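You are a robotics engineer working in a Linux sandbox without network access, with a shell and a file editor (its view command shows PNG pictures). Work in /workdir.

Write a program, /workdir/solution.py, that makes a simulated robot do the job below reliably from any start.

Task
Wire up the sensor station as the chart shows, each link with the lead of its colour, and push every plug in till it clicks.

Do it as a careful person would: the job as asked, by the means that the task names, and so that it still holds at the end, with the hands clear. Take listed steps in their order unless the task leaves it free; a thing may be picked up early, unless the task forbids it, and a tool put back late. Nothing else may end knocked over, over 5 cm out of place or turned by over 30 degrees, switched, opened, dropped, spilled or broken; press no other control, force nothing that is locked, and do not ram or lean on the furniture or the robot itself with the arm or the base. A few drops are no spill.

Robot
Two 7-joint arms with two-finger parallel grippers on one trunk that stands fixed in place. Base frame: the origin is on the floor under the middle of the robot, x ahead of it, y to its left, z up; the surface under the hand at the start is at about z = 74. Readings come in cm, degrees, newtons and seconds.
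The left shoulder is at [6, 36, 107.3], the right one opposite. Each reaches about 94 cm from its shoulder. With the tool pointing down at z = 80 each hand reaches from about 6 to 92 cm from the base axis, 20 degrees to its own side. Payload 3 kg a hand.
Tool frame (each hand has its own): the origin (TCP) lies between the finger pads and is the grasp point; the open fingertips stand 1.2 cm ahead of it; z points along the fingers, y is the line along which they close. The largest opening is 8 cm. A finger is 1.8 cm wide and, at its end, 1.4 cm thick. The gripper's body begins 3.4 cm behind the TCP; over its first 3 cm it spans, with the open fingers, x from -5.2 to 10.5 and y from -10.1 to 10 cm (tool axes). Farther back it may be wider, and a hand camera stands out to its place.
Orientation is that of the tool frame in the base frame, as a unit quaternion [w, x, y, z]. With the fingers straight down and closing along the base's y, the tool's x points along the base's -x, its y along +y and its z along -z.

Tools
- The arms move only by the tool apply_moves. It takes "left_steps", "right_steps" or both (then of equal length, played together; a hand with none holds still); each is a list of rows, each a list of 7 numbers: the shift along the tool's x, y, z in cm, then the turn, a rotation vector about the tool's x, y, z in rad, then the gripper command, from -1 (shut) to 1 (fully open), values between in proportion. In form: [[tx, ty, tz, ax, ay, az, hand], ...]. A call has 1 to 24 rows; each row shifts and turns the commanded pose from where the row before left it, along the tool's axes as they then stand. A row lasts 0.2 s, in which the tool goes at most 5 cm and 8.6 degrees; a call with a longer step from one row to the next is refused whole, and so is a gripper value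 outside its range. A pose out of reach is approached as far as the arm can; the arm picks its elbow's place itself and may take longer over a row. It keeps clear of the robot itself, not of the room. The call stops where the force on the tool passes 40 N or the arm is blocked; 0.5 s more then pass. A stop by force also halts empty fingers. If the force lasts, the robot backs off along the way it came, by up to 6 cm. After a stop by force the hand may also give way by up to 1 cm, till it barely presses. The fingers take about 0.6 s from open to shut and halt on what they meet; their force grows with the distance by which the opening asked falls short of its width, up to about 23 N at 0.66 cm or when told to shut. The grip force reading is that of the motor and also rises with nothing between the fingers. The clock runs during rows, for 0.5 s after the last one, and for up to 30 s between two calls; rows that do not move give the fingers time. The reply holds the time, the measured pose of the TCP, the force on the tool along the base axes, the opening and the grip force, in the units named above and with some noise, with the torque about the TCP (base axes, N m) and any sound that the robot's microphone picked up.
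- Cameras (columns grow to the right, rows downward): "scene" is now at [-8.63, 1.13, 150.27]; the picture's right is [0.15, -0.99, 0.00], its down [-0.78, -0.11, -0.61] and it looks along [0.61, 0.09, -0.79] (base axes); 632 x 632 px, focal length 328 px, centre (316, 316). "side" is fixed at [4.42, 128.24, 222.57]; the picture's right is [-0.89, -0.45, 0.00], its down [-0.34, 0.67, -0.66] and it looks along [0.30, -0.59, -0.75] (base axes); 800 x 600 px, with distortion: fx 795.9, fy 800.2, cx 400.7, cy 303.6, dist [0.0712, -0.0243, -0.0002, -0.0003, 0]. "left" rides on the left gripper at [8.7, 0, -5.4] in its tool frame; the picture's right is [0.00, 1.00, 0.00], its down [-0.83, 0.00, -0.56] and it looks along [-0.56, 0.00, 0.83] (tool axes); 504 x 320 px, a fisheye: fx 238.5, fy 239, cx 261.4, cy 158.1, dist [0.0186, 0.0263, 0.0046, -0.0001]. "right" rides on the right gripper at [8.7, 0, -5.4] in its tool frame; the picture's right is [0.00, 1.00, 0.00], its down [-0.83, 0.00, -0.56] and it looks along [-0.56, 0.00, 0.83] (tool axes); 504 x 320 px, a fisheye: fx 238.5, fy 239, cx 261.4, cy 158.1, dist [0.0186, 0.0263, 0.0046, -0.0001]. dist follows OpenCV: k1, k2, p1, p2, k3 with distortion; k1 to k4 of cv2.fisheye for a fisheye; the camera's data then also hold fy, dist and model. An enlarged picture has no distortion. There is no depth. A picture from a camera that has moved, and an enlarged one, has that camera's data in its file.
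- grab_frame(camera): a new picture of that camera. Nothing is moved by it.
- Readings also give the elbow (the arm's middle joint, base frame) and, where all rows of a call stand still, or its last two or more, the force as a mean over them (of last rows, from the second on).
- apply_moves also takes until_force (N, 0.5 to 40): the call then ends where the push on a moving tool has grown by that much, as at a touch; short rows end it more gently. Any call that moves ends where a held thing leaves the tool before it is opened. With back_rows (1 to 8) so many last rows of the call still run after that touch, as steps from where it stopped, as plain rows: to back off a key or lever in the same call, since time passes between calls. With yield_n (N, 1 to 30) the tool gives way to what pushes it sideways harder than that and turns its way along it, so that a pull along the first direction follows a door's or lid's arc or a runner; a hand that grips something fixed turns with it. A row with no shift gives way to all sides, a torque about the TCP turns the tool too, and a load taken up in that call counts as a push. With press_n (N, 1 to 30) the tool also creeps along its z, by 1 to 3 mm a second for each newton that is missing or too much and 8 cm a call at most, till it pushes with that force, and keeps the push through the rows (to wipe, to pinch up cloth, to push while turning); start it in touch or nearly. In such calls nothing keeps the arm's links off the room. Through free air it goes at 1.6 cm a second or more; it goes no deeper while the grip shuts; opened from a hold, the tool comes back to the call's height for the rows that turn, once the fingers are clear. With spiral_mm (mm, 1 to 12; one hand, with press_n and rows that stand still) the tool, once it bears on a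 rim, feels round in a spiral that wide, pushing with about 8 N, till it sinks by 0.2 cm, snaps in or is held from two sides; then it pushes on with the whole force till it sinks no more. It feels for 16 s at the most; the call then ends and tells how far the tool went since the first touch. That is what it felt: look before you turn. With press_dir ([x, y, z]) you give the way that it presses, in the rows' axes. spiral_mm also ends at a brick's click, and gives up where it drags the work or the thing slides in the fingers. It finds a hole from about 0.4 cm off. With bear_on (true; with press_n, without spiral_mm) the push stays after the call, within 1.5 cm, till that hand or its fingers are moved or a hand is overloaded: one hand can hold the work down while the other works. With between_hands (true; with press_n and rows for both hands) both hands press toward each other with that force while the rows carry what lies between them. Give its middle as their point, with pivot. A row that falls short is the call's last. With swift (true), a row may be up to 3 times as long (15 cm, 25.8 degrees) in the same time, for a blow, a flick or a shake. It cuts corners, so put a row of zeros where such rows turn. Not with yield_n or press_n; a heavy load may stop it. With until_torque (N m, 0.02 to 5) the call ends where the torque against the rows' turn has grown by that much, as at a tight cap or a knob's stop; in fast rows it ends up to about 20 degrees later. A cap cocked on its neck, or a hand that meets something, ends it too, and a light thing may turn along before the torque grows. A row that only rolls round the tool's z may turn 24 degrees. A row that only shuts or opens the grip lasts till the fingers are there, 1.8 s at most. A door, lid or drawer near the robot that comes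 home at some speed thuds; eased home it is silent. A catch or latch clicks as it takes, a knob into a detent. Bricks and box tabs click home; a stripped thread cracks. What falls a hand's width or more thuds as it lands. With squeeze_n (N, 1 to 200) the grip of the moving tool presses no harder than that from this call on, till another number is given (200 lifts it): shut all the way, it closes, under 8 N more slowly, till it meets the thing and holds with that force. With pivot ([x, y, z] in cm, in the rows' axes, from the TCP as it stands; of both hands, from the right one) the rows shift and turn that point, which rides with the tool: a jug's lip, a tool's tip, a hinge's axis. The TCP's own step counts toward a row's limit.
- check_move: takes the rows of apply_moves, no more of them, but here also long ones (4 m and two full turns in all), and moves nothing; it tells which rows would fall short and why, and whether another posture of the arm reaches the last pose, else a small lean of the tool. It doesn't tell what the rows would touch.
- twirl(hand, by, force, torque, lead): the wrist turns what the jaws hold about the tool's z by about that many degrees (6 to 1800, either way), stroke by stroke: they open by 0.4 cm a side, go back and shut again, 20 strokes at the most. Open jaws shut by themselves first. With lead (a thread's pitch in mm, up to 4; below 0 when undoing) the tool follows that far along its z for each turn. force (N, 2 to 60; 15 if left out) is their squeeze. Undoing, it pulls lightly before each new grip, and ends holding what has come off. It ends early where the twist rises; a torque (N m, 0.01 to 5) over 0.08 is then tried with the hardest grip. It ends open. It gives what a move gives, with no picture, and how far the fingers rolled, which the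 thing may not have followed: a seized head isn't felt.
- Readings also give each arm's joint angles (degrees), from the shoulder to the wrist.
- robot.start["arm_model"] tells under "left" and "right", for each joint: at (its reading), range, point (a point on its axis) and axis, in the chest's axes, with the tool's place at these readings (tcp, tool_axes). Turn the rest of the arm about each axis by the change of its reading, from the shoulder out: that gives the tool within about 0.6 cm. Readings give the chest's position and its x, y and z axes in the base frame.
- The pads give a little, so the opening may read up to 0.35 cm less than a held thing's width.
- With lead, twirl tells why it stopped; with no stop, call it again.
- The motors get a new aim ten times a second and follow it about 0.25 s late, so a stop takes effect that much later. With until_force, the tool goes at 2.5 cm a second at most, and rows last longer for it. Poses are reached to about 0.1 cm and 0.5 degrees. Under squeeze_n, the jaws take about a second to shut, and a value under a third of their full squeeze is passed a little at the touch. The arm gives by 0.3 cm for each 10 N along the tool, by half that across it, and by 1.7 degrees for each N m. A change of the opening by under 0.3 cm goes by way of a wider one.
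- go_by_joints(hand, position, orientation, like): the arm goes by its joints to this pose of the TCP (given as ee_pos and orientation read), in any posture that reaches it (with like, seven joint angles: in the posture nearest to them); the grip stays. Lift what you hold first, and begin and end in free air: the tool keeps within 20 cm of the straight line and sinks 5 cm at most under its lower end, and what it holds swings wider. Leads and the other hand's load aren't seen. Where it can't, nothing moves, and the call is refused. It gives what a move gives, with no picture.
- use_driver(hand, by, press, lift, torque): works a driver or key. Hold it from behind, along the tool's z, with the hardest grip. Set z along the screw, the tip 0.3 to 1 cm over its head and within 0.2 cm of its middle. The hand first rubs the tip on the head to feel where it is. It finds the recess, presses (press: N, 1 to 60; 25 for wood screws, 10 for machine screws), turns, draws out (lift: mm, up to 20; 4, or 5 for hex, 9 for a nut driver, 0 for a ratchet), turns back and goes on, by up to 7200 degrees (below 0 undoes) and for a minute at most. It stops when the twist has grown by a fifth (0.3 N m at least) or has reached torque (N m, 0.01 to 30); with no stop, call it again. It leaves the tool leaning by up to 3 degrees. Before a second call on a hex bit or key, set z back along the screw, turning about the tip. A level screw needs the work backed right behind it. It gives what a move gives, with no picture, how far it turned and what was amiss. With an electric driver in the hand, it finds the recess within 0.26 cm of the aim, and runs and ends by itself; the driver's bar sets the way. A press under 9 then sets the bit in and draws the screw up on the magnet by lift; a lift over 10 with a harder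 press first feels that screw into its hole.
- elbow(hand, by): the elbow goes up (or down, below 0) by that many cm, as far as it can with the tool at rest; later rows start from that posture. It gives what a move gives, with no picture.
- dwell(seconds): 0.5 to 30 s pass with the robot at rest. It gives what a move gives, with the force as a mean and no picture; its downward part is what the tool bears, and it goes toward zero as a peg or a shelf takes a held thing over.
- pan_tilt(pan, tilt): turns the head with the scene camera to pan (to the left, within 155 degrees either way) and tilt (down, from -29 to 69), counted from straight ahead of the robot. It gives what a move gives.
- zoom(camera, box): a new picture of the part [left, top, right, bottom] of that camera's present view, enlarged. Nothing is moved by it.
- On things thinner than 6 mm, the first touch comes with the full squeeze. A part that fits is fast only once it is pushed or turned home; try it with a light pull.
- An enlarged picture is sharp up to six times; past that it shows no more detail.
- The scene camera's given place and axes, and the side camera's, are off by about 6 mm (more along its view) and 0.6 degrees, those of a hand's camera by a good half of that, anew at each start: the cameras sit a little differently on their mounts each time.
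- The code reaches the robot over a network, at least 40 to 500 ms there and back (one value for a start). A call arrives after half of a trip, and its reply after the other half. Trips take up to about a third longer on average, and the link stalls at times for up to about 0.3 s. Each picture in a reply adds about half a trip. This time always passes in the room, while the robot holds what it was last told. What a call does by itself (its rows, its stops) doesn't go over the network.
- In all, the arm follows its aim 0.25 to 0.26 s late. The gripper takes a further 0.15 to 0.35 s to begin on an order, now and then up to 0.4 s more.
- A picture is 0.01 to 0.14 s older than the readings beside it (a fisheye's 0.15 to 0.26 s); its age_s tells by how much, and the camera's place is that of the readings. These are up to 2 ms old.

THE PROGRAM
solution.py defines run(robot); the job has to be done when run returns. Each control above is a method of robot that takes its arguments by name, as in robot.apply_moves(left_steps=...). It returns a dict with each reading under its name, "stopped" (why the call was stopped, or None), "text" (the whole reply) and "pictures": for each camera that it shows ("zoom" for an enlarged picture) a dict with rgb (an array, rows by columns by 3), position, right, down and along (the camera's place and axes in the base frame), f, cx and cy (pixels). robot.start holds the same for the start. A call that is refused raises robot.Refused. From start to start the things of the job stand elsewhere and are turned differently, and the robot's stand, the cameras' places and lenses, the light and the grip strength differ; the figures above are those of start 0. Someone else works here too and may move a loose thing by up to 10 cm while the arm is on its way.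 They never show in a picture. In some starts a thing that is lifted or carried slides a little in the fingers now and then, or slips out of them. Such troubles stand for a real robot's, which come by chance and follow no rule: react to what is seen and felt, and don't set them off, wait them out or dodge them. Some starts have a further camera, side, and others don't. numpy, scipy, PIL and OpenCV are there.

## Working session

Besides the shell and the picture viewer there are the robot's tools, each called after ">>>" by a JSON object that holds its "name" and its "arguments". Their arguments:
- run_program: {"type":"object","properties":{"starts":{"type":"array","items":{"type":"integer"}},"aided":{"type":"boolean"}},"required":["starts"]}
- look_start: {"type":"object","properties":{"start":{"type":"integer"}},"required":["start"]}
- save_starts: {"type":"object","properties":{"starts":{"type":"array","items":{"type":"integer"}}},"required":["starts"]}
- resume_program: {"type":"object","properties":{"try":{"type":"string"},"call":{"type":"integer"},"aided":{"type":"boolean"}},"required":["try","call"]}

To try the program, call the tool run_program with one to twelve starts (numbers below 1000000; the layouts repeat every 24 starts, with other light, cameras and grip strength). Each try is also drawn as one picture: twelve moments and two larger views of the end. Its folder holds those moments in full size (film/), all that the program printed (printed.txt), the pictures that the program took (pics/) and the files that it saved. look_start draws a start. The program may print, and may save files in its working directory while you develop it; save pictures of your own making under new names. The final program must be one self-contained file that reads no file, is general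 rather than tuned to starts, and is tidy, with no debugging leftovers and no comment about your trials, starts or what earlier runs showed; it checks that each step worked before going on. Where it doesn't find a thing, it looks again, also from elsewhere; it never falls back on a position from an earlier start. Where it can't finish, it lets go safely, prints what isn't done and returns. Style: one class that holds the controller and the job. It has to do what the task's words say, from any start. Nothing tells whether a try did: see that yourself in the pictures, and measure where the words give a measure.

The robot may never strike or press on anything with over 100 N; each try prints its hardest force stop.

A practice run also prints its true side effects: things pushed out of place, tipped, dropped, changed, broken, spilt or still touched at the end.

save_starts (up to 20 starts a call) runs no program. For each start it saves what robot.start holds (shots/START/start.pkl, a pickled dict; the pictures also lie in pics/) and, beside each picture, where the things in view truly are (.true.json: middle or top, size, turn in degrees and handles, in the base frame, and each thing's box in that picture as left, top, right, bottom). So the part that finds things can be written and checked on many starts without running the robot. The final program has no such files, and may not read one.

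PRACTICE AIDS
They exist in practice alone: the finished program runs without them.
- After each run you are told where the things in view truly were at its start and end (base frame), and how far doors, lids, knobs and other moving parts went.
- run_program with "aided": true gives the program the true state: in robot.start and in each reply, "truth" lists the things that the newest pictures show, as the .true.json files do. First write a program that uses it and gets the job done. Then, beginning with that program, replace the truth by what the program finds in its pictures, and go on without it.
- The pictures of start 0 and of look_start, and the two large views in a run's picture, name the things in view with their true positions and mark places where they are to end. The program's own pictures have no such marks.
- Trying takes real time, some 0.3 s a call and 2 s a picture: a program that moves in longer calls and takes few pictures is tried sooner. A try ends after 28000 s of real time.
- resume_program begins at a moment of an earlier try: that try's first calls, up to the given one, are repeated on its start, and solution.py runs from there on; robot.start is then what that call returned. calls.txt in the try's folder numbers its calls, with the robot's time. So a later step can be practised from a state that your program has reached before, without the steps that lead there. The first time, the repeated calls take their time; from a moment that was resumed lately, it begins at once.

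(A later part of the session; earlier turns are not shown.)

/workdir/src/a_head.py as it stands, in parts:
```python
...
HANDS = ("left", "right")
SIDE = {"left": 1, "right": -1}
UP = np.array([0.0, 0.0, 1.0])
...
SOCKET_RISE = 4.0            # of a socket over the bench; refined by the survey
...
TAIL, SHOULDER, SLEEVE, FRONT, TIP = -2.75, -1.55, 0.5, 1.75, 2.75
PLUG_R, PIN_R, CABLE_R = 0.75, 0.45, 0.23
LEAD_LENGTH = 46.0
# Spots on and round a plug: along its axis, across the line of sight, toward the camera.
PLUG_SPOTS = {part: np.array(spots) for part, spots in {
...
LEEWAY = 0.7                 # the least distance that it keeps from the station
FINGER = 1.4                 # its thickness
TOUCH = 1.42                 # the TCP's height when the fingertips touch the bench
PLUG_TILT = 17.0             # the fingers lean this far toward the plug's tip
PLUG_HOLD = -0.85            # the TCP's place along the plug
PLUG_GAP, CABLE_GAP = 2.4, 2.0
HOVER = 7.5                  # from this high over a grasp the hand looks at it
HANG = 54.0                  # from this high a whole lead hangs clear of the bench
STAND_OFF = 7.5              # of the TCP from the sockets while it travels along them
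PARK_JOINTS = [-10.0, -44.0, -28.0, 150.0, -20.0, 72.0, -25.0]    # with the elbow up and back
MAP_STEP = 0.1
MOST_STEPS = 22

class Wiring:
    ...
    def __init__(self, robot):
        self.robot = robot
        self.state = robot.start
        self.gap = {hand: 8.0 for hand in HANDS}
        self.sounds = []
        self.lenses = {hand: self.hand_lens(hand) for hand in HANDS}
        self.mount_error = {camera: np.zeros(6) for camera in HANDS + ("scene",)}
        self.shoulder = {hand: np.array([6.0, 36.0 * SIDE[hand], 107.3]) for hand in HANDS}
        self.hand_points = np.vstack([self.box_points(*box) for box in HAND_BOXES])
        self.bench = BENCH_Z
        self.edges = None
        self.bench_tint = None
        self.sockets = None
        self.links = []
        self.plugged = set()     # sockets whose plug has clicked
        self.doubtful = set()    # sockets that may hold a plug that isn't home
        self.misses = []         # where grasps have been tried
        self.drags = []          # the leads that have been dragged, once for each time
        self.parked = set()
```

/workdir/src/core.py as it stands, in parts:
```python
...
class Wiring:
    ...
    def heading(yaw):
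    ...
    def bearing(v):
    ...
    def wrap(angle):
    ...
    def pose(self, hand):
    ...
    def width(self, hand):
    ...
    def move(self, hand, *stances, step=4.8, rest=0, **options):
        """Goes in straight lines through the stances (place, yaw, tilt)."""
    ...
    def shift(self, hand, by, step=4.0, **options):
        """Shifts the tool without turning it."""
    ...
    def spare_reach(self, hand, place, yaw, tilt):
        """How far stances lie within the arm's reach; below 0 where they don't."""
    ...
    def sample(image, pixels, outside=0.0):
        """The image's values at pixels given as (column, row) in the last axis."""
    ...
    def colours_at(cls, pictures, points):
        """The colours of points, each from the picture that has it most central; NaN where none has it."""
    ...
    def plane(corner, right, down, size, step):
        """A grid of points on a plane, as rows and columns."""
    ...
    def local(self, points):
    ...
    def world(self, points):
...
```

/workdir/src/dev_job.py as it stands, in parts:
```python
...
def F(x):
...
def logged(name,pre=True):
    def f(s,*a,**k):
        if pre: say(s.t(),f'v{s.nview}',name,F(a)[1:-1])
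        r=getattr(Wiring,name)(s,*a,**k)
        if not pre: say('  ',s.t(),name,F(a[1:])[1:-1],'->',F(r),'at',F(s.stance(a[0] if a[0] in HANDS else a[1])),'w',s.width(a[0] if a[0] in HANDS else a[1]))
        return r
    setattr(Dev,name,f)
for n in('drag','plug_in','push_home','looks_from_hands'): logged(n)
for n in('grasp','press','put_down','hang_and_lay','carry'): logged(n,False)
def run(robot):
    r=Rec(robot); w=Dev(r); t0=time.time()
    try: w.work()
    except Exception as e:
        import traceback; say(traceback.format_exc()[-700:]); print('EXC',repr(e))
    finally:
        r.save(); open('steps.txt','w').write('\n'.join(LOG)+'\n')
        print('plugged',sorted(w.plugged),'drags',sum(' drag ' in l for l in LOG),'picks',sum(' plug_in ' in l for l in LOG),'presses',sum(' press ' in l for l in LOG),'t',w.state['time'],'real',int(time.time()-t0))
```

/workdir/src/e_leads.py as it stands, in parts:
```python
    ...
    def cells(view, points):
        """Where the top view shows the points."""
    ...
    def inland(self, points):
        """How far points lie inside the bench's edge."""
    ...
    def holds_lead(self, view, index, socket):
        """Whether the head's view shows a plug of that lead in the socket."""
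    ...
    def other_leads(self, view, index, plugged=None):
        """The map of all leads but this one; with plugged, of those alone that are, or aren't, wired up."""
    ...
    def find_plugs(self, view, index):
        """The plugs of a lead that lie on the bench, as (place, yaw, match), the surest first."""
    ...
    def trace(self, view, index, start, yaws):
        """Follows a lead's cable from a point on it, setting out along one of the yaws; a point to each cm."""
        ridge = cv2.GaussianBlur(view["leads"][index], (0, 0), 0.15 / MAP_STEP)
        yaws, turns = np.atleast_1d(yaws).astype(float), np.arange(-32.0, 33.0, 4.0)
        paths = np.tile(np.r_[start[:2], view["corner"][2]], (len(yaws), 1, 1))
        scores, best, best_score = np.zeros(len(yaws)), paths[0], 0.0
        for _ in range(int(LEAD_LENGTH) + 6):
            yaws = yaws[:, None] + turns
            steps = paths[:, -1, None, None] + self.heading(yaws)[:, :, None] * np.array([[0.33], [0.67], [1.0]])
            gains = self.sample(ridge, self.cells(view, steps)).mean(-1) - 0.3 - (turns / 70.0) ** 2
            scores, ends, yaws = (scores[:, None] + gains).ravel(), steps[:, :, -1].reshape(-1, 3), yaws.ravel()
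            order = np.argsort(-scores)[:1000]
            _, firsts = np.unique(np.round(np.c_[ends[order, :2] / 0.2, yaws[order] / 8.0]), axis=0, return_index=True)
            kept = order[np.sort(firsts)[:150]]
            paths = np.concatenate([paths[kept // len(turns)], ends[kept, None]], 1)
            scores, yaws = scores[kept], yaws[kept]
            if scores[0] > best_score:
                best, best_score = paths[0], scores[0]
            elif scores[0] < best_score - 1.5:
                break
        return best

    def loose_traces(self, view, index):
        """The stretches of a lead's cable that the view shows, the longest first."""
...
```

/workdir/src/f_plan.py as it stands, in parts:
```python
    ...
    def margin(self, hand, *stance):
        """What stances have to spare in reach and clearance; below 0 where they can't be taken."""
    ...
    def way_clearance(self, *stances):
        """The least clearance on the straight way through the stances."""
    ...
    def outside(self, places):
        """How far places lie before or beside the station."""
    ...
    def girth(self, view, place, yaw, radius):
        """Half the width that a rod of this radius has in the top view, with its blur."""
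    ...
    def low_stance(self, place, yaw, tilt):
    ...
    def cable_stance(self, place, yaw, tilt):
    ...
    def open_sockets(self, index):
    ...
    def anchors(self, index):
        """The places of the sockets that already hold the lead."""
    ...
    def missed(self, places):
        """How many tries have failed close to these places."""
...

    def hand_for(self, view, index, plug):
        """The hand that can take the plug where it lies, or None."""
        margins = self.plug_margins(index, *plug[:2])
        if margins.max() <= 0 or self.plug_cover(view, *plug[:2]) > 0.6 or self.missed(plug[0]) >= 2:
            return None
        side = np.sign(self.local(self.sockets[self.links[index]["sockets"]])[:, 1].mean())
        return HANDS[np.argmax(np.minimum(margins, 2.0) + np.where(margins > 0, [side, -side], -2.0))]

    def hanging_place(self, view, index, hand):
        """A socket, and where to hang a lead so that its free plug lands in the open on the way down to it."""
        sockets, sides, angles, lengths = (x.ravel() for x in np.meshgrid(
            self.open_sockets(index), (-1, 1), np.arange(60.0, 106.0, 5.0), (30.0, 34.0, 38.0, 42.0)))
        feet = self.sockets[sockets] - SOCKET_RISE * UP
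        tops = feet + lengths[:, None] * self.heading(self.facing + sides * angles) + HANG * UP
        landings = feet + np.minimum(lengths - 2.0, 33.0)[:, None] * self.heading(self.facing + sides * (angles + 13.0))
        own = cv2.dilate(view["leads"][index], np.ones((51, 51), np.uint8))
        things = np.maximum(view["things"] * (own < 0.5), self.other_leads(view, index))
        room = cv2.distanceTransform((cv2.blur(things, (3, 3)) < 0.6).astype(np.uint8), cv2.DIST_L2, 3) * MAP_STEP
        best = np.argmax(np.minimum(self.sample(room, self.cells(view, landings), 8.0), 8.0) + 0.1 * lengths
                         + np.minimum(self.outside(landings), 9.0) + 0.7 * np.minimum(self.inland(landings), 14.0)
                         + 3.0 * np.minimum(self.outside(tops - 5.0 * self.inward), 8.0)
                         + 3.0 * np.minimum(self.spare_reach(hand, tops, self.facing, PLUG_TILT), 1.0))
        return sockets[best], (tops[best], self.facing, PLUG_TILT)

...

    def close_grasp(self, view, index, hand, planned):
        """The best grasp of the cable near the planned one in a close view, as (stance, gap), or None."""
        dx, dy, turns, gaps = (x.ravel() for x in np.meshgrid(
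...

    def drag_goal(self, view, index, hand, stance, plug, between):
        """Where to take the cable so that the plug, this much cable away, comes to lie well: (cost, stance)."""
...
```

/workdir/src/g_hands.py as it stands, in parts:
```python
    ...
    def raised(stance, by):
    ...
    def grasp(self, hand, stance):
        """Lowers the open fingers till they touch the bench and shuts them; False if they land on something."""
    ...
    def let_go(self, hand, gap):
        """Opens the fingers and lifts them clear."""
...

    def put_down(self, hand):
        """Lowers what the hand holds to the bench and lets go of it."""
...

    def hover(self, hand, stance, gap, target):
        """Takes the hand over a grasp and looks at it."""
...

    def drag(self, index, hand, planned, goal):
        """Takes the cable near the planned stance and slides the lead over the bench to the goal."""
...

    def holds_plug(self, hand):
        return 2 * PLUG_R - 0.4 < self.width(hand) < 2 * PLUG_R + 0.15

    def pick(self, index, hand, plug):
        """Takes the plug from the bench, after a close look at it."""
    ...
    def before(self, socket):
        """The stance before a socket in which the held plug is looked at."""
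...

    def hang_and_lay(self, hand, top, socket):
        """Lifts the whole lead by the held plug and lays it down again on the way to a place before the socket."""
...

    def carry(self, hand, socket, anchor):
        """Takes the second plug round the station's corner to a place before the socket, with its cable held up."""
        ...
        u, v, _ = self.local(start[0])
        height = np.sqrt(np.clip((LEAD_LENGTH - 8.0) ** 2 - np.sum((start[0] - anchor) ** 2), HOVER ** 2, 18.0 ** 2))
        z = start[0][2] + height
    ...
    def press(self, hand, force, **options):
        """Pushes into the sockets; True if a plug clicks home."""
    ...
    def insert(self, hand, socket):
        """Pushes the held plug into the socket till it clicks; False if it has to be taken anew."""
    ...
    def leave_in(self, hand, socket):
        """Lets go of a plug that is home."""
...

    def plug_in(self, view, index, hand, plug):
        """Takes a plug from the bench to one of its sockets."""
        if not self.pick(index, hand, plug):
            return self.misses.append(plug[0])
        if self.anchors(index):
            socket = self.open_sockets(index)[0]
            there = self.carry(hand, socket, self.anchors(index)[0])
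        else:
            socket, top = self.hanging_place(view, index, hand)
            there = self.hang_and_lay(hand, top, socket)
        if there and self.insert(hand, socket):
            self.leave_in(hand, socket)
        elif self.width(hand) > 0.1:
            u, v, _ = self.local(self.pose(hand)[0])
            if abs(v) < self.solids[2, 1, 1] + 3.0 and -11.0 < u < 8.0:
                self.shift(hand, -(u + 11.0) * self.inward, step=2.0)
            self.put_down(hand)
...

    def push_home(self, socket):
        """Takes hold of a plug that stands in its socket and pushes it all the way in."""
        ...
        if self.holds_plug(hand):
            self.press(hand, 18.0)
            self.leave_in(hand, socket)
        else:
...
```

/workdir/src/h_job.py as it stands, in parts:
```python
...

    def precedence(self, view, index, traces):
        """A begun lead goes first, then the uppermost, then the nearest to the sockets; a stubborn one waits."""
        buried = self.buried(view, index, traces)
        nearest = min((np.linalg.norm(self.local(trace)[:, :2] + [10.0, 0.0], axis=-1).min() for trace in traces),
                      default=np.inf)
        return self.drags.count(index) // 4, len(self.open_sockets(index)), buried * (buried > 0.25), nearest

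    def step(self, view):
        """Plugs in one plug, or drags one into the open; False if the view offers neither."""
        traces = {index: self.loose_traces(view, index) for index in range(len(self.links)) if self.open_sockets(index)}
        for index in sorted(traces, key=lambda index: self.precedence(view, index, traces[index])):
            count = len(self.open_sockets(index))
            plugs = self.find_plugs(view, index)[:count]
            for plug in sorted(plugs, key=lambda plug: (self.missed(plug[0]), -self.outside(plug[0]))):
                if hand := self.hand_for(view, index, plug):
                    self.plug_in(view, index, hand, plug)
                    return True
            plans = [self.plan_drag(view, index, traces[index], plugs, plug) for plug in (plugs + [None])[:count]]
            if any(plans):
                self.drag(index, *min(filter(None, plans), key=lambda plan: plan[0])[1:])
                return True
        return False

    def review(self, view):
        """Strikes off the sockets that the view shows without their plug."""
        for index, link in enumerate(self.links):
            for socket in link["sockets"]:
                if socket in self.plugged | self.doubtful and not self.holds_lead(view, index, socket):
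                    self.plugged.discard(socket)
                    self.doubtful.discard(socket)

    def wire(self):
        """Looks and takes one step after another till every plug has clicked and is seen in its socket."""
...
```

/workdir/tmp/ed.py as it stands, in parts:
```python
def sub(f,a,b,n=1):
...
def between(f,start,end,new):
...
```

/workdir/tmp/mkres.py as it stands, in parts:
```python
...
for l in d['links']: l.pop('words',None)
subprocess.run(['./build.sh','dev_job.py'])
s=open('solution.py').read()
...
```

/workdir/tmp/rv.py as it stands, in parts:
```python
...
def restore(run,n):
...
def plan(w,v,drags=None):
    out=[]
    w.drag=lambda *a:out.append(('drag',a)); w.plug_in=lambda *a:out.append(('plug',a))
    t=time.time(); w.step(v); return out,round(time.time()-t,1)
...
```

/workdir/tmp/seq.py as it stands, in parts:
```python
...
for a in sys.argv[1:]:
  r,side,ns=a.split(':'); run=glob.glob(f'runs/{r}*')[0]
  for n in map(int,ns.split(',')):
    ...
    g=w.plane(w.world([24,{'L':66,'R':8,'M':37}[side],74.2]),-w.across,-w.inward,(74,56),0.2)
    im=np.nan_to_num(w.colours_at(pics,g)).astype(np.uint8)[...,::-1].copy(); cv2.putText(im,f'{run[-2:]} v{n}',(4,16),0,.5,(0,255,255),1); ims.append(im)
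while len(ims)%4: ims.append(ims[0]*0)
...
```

View /workdir/tmp/a.png

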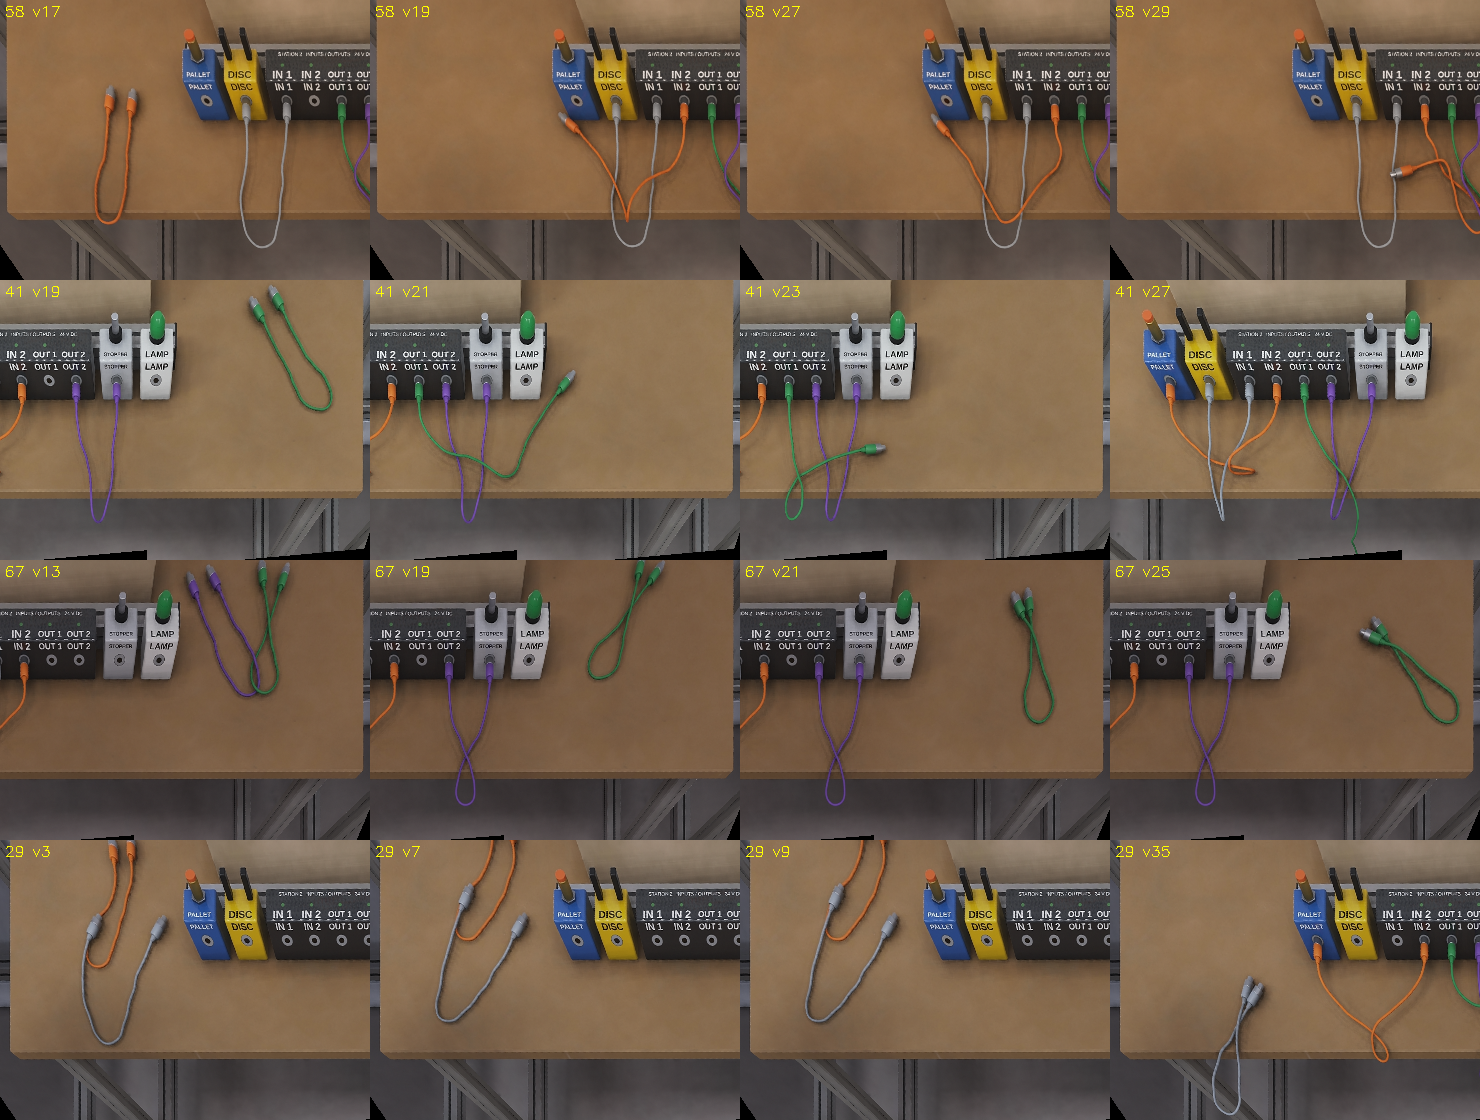

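```bash
cd /workdir && cp -r src src_018 && python3 - <<'E'
import sys; sys.path[:0]=['tmp']
from ed import *
sub('a_head.py','''LEAD_LENGTH = 46.0
''','''PLUG_LENGTH = TIP - TAIL
LEAD_LENGTH = 57.0           # from tip to tip
''')
sub('a_head.py','''HANG = 54.0                  # from this high a whole lead hangs clear of the bench
''','''HANG = 51.0                  # a lead held by one plug hangs down this far
''')
sub('a_head.py','''        self.drags = []          # the leads that have been dragged, once for each time
''','''        self.relaid = []         # the leads that have been laid out anew, once for each time
''')
sub('a_head.py','MOST_STEPS = 22','MOST_STEPS = 18')
sub('e_leads.py','range(int(LEAD_LENGTH) + 6)','range(int(LEAD_LENGTH) - 5)')
between('f_plan.py','    def hanging_place(','    def close_grasp(','''    def landing_scores(self, view, index, places):
        """How well a plug of that lead would lie at these places: clear of other things, the station and the edges."""
        own = cv2.dilate(view["leads"][index], np.ones((51, 51), np.uint8))
        things = np.maximum(view["things"] * (own < 0.5), self.other_leads(view, index))
        room = cv2.distanceTransform((cv2.blur(things, (3, 3)) < 0.6).astype(np.uint8), cv2.DIST_L2, 3) * MAP_STEP
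        return (np.minimum(self.sample(room, self.cells(view, places), 7.0), 7.0) + np.minimum(self.outside(places), 17.0)
                + np.minimum(self.inland(places - 10.0 * self.inward), 12.0) + np.minimum(self.inland(places), 12.0))

    def hanging_stance(self, landing, drop, yaw, tilt):
        """From where a plug that hangs this far under the hand comes down on a landing place."""
        outward = np.sign(self.local(landing)[..., 1:2]) * self.across
        return landing + drop * (UP + 0.15 * self.inward + 0.12 * outward) + 3.5 * UP, yaw, max(tilt, drop - 6.0)

    def first_socket(self, view, index, hand):
        """Which socket to begin a lead with and where to hang it on the way, as (score, socket, stance)."""
        sockets, angles, lengths = (x.ravel() for x in np.meshgrid(
            self.open_sockets(index), np.arange(66.0, 115.0, 4.0), (26.0, 29.0, 32.0)))
        landings = (self.sockets[sockets] - SOCKET_RISE * UP
                    + lengths[:, None] * self.heading(self.facing + SIDE[hand] * angles))
        tops, yaw, tilt = self.hanging_stance(landings, HANG, self.facing, PLUG_TILT)
        scores = (self.landing_scores(view, index, landings) + 0.4 * lengths
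                  + 3.0 * np.minimum(self.spare_reach(hand, tops, yaw, tilt), 1.0))
        return scores.max(), int(sockets[scores.argmax()]), (tops[scores.argmax()], yaw, tilt)

    def cable_grasps(self, view, index, traces, costs):
        """The ways to take hold of the traced cable, as (cost, hand, stance, trace, point on it), the best first."""
        others, grasps = self.other_leads(view, index), []
        for number, (trace, cost) in enumerate(zip(traces, costs)):
            points, skews, backs, tilts, spreads = (x.ravel() for x in np.meshgrid(
                np.arange(1, len(trace) - 1), np.arange(-48.0, 49.0, 16.0), (0.0, 180.0), (3.0, 15.0, 28.0), (0, 1.2)))
            if not len(points):
                continue
            places = trace[points]
            yaws = self.wrap(self.bearing(trace[points + 1] - trace[points - 1]) + skews + backs)
            slant = np.radians(np.abs(skews))
            inner = spreads + 1.1 * np.tan(slant) + self.girth(view, places, yaws, CABLE_R + 0.1) / np.cos(slant)
            outer = spreads + np.maximum(CABLE_GAP / 2, 0.9 * np.tan(slant) + 0.6 / np.cos(slant)) + FINGER + 0.1
            cover = np.maximum(self.cover(view, view["things"], places, yaws, inner, outer),
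                               self.cover(view, others, places, yaws, 0.0, inner))
            usable = (cover < 0.6) & (inner < 2.8) & (self.inland(places) > 3.0)
            usable &= self.sample(view["leads"][index], self.cells(view, places)) > 0.4
            for socket in self.anchors(index):
                usable &= np.linalg.norm((places - socket)[:, :2], axis=-1) > 10.0
            total = (cost[points] + (skews / 16.0) ** 2 + tilts / 10.0 + np.abs(yaws) / 60.0 + 20.0 * spreads
                     + 8.0 * self.missed(places))[usable]
            stances = self.cable_stance(places[usable], yaws[usable], tilts[usable])
            for hand in HANDS if usable.any() else ():
                margins = self.margin(hand, *stances)
                grasps += [(total[k] - 2.0 * min(margins[k], 2.0), hand, tuple(x[k] for x in stances), number,
                            points[usable][k]) for k in np.flatnonzero(margins > 0)]
        return sorted(grasps, key=lambda grasp: grasp[0])

''')
between('f_plan.py','    def drag_goal(',None,'''    def tethered(self, index, places, near):
        """The places, drawn in to what the cable allows where it is plugged in and held this far from its free tip."""
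        for socket in self.anchors(index):
            tail = socket - (FRONT - TAIL) * self.inward
            length = np.linalg.norm(places - tail, axis=-1, keepdims=True)
            places = tail + (places - tail) * np.minimum(max(LEAD_LENGTH - PLUG_LENGTH - near - 5.0, 8.0) / length, 1.0)
        return places

    def plan_lay(self, view, index, hand, stance, near, ahead):
        """How to lay a lead out, held this far from a tip that lies ahead of the hand or not: (score, top, end)."""
        drop = (near if self.anchors(index) else max(near, LEAD_LENGTH - near)) - 2.0
        u, v, angles = (x.ravel() for x in np.meshgrid(
            np.arange(-10.0, 16.0, 2.5), np.arange(-57.5, 58.0, 2.5), np.arange(10.0, 91.0, 20.0)))
        landings, angles = self.world(np.c_[u, v, 0 * u + self.bench]), np.sign(v) * angles
        turns = self.wrap(angles * bool(self.anchors(index)) + 180.0 * (not ahead))
        yaws = self.facing + np.clip(turns, -85.0, 85.0)
        ends = self.low_stance(landings - min(drop - 1.0, 0.55 * drop + 4.0) * self.heading(self.facing + angles), 0, 0)[0]
        tops, _, tilt = self.hanging_stance(landings, drop, yaws, stance[2])
        strain = sum(np.linalg.norm(self.tethered(index, places, near) - places, axis=-1) for places in (tops, ends))
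        tops, ends = self.tethered(index, tops, near), self.low_stance(self.tethered(index, ends, near), 0, 0)[0]
        reach = np.minimum(self.spare_reach(hand, tops, yaws, tilt), self.spare_reach(hand, ends, yaws, stance[2]))
        scores = (self.landing_scores(view, index, landings) - 1.5 * strain - 0.03 * np.abs(turns)
                  + np.minimum(self.inland(ends), 14.0) - 0.03 * np.linalg.norm(ends - stance[0], axis=-1))
        usable = np.flatnonzero((reach > 1.0) & (self.outside(ends) > 8.0) & (self.inland(ends) > 5.0))
        for k in usable[np.argsort(-scores[usable])][:60]:
            top, end = (tops[k], yaws[k], tilt), (ends[k], yaws[k], stance[2])
            if self.way_clearance(self.raised(stance, tops[k, 2] - stance[0][2]), top, end) >= LEEWAY:
                return scores[k], top, end
        return None

    def plan_relay(self, view, index, traces, plugs):
        """How to take a lead by its cable and lay a plug of it in the open: (hand, stance, near, top, end), or None."""
        traces = list(traces)
        nears = [np.full(len(trace), LEAD_LENGTH / 2) for trace in traces]
        for socket in self.anchors(index):
            for number, trace in enumerate(traces):
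                away = np.linalg.norm(trace[[0, -1]] - socket, axis=-1)
                traces[number] = trace if away[0] > away[1] else trace[::-1]
                nears[number] = np.maximum(LEAD_LENGTH - 3.0 - away.min() - np.arange(len(trace))[::-1], PLUG_LENGTH)
        doubts = [8.0] * len(traces) + [0.0] * len(plugs)
        for place, yaw, _ in plugs:
            traces.append(self.trace(view, index, place + TAIL * self.heading(yaw), yaw + 180.0))
            nears.append(PLUG_LENGTH + np.arange(len(traces[-1])))
        bulk = cv2.GaussianBlur(view["leads"][index], (0, 0), 0.8 / MAP_STEP)
        bulks = [self.sample(bulk, self.cells(view, trace)) for trace in traces]
        wanted = 8.0 if self.anchors(index) else 8.0 + 4.0 * (self.relaid.count(index) % 4)
        costs = [doubt + 0.7 * np.abs(near - wanted) + 25.0 * np.maximum(bulk / (np.median(bulk) + 0.02) - 1.2, 0)
                 for doubt, near, bulk in zip(doubts, nears, bulks)]
        plans, tried = [], []
        for cost, hand, stance, number, point in self.cable_grasps(view, index, traces, costs):
            if any(hand == other and np.linalg.norm(stance[0] - place) < 4.0 and abs(stance[1] - yaw) < 90.0
                   for other, (place, yaw, _) in tried):
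                continue
            tried.append((hand, stance))
            near, onward = nears[number][point], traces[number][point - 1] - traces[number][point + 1]
            if lay := self.plan_lay(view, index, hand, stance, near, onward @ self.heading(stance[1]) > 0):
                plans.append((cost - lay[0], hand, stance, near, *lay[1:]))
            if plans and len(tried) >= 4 or len(tried) == 10:
                break
        return min(plans, key=lambda plan: plan[0])[1:] if plans else None
''')
between('g_hands.py','    def drag(','    def holds_plug(','''    def hang_and_lay(self, index, hand, near, top, end):
        """Lifts a lead, held this far from a free tip, clear of the bench and lays it down on the way to the end."""
        start = self.stance(hand)
        rise, outward = top[0][2] - start[0][2], np.sign(self.local(start[0])[1]) * self.across
        for wide in (0.0, 4.0, 8.0):
            middle = start[0] + rise * (0.55 * UP - 0.1 * self.heading(start[1])) + wide * outward
            overs = np.linspace(np.r_[middle[:2], top[0][2]], top[0], 11)
            over = overs[np.argmax(np.r_[self.spare_reach(hand, overs[:-1], *top[1:]) > 1.0, True])]
            lift = [self.raised(start, min(HOVER, 0.5 * rise)), (self.tethered(index, middle, near), *start[1:]),
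                    (self.tethered(index, over, near), *top[1:])]
            if self.way_clearance(*lift, top) >= LEEWAY:
                break
        if self.move(hand, *lift, step=2.0, until_force=5.0):
            self.misses.append(start[0])
            if self.width(hand) > 0.1:    # the lead is caught somewhere
                self.move(hand, lift[0], step=2.5)
            return False
        fall = 0.78 * (top[0][2] - end[0][2])
        arc = [(np.r_[(top[0] + np.sin(angle) * (end[0] - top[0]))[:2], end[0][2] + np.cos(angle) * fall], end[1],
                top[2] + np.sin(angle) * (end[2] - top[2])) for angle in np.linspace(0.0, np.pi / 2, 5)]
        return not (self.move(hand, top, step=2.0, rest=6) or self.move(hand, *arc, step=2.0, rest=2))

    def relay(self, index, hand, planned, near, top, end):
        """Takes the cable near the planned stance and lays the lead out anew."""
        self.relaid.append(index)
        self.misses.append(planned[0])
        view = self.hover(hand, planned, CABLE_GAP, planned[0] - (TOUCH - CABLE_R) * UP)
        found = self.close_grasp(view, index, hand, planned)
        if found is None:
            return
        stance, gap = found
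        self.gap[hand] = gap
        if self.grasp(hand, stance) and self.width(hand) > 0.1:
            self.hang_and_lay(index, hand, near, top, self.raised(end, 2.0))
        self.put_down(hand, gap)

''')
between('g_hands.py','    def put_down(','    def hover(','''    def put_down(self, hand, gap=PLUG_GAP):
        """Lowers what the hand holds to the bench, clear of the station, and lets go of it."""
        u, v, z = self.local(self.pose(hand)[0])
        if self.gap[hand] == 0.0 and self.width(hand) > 0.1:
            if abs(v) < self.solids[2, 1, 1] + 3.0 and -11.0 < u < 8.0 and z > self.bench + TOUCH + 1.0:
                self.shift(hand, -(u + 11.0) * self.inward, step=2.0)
            self.shift(hand, -max(z - self.bench - TOUCH - 0.1, 0.1) * UP, step=0.5, until_force=4.0)
        self.let_go(hand, max(gap, PLUG_GAP))

''')
between('g_hands.py','    def hang_and_lay(self, hand, top, socket)','    def carry(','')
sub('g_hands.py','(LEAD_LENGTH - 8.0) ** 2','(HANG - 13.0) ** 2')
between('g_hands.py','    def plug_in(','    def push_home(','''    def plug_in(self, view, index, hand, plug):
        """Takes a plug from the bench to one of its sockets."""
        if not self.pick(index, hand, plug):
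            return self.misses.append(plug[0])
        if self.anchors(index):
            socket = self.open_sockets(index)[0]
            there = self.carry(hand, socket, self.anchors(index)[0])
        else:
            _, socket, top = self.first_socket(view, index, hand)
            there = self.hang_and_lay(index, hand, TIP - PLUG_HOLD, top, self.before(socket))
        if there and self.insert(hand, socket):
            self.leave_in(hand, socket)
        else:
            self.put_down(hand)

''')
sub('g_hands.py','''            self.press(hand, 18.0)
''','''            if self.press(hand, 18.0):
                self.doubtful -= self.plugged
''')
sub('f_plan.py','''        side = np.sign(self.local(self.sockets[self.links[index]["sockets"]])[:, 1].mean())
        return HANDS[np.argmax(np.minimum(margins, 2.0) + np.where(margins > 0, [side, -side], -2.0))]''',
'''        own = self.own_hand(index)
        return own if margins[HANDS.index(own)] > 0 else HANDS[margins.argmax()]''')
sub('f_plan.py','''    def hand_for(''','''    def own_hand(self, index):
        """The hand on the side of the lead's sockets."""
        return "left" if self.local(self.sockets[self.links[index]["sockets"]])[:, 1].sum() > 0 else "right"

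    def hand_for(''')
between('h_job.py','    def precedence(','    def wire(','''    def precedence(self, view, index, traces):
        """A begun lead goes first, then one on top, one in the way, one with room to be laid; a stubborn one waits."""
        buried = self.buried(view, index, traces)
        in_the_way = any((np.abs(self.local(trace)[:, :2] + [12.0, 0.0]) < [12.0, self.solids[0, 1, 1]]).all(-1).any()
                         for trace in traces)
        return (self.relaid.count(index) // 4, len(self.open_sockets(index)), buried * (buried > 0.25), not in_the_way,
                -self.first_socket(view, index, self.own_hand(index))[0])

    def step(self, view):
        """Plugs in one plug, or lays one out in the open; False if the view offers neither."""
        traces = {index: self.loose_traces(view, index) for index in range(len(self.links)) if self.open_sockets(index)}
        for index in sorted(traces, key=lambda index: self.precedence(view, index, traces[index])):
            plugs = self.find_plugs(view, index)[:len(self.open_sockets(index))]
            for plug in sorted(plugs, key=lambda plug: (self.missed(plug[0]), -self.outside(plug[0]))):
                if hand := self.hand_for(view, index, plug):
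                    self.plug_in(view, index, hand, plug)
                    return True
            if plan := self.plan_relay(view, index, traces[index], plugs):
                self.relay(index, *plan)
                return True
        return False

    def review(self, view):
        """Strikes off the sockets that the view shows without their plug."""
        for index, link in enumerate(self.links):
            for socket in link["sockets"]:
                if socket in self.plugged | self.doubtful and not self.holds_lead(view, index, socket):
                    self.doubtful -= self.plugged if socket in self.plugged else {socket}
                    self.plugged.discard(socket)

''')
sub('dev_job.py',"for n in('drag',","for n in('relay',")
sub('dev_job.py',"sum(' drag ' in l","sum(' relay ' in l")
sub('dev_job.py',"'at',F(s.stance(a[0] if a[0] in HANDS else a[1])),'w',s.width(a[0] if a[0] in HANDS else a[1]))","'at',F(s.stance(H(a))),'w',s.width(H(a)))")
sub('dev_job.py',"LOG=[]","LOG=[]\ndef H(a): return [x for x in a if isinstance(x,str)][0]")
s=open('tmp/rv.py').read().replace("w.drag=lambda *a:out.append(('drag',a))","w.relay=lambda *a:out.append(('relay',a))"); open('tmp/rv.py','w').write(s)
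E
./build.sh dev_job.py; cat > tmp/t12.py <<'E'
import sys; sys.path[:0]=['src','tmp']
from rv import *
ims=[]
for a in sys.argv[1:]:
  r,ns=a.split(':'); run=glob.glob(f'runs/{r}*')[0]
  for n in map(int,ns.split(',')):
    w,v,pics,d=restore(run,n); w.misses=[]; w.relaid=[]; out,t=plan(w,v); L=lambda p:w.local(p)[:2].round()
    g=w.plane(w.world([26,66,74.2]),-w.across,-w.inward,(132,50),0.27)
    im=np.nan_to_num(w.colours_at(pics,g)).astype(np.uint8)[...,::-1].copy(); cv2.putText(im,f'{run[-2:]} v{n}',(4,16),0,.5,(0,255,255),1); ims.append(im)
    px=lambda p:(int((66-w.local(p)[1])/.27),int((26-w.local(p)[0])/.27))
    def bar(s,c): cv2.line(im,px(s[0]-2.5*w.heading(s[1]+90)),px(s[0]+2.5*w.heading(s[1]+90)),c,2)
    if not out: print(run[-2:],n,'none',t)
    elif out[0][0]=='plug':
        _,i,h,p=out[0][1]; s=''; cv2.circle(im,px(p[0]),7,(0,0,255),1)
        if not w.anchors(i): sc,k,top=w.first_socket(v,i,h); s=f'socket {k} top {L(top[0])} {sc:.0f}'; cv2.arrowedLine(im,px(top[0]),px(w.before(k)[0]),(255,255,0),1,tipLength=.05)
        print(run[-2:],n,'plug',i,h,L(p[0]),s,t)
    else:
        i,h,st,near,top,end=out[0][1]; print(run[-2:],n,'relay',i,h,L(st[0]),f'{st[1]:.0f} {st[2]:.0f} near {near:.0f} top',L(top[0]),f'z{top[0][2]-74:.0f} end',L(end[0]),f'{end[1]:.0f}',t)
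        bar(st,(0,0,255)); bar(end,(255,0,0)); cv2.arrowedLine(im,px(top[0]),px(end[0]),(255,255,0),1,tipLength=.05)
while len(ims)%3: ims.append(ims[0]*0)
cv2.imwrite('tmp/a.png',np.vstack([np.hstack(ims[i:i+3]) for i in range(0,len(ims),3)]))
E
python3 tmp/t12.py 018_start58:1,11,19,29 018_start41:1,21,27 018_start67:5,13,21 018_start29:1,9,25,35 018_start55:1
```

```text
58 1 plug 0 left [ 3. 44.] socket 7 top [12. 58.] 63 2.8
58 11 plug 0 left [ 3. 44.] socket 7 top [12. 58.] 63 1.2
58 19 none 1.3
58 29 relay 0 right [-16.  -3.] -21 3 near 20 top [  3. -15.] z21 end [-13. -10.] -10 1.4
41 1 plug 3 right [ 19. -47.] socket 0 top [ 19. -55.] 63 4.0
41 21 relay 3 left [ -9. -23.] -8 28 near 16 top [  5. -27.] z18 end [ -9. -23.] -10 2.2
41 27 none 0.5
67 5 relay 1 left [-1. 31.] -85 28 near 28 top [ 6. 46.] z30 end [-9. 28.] -85 4.7
67 13 relay 2 right [ 15. -37.] 22 3 near 8 top [ 17. -58.] z50 end [ -9. -30.] -0 3.7
67 21 relay 3 right [ 10. -50.] 14 3 near 8 top [ 17. -58.] z51 end [ -9. -29.] -0 3.9
29 1 relay 1 left [-5. 35.] -9 3 near 14 top [14. 55.] z44 end [-9. 30.] 0 6.3
29 9 plug 1 left [12. 46.] socket 6 top [14. 53.] 59 4.0
29 25 relay 3 right [ -4. -32.] 101 3 near 6 top [  8. -40.] z8 end [  7. -36.] 85 4.1
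29 35 relay 1 left [-11.  40.] -23 3 near 8 top [15. 53.] z51 end [-12.  24.] 0 1.3
55 1 plug 3 right [ 16. -47.] socket 0 top [ 18. -56.] 63 2.8
```

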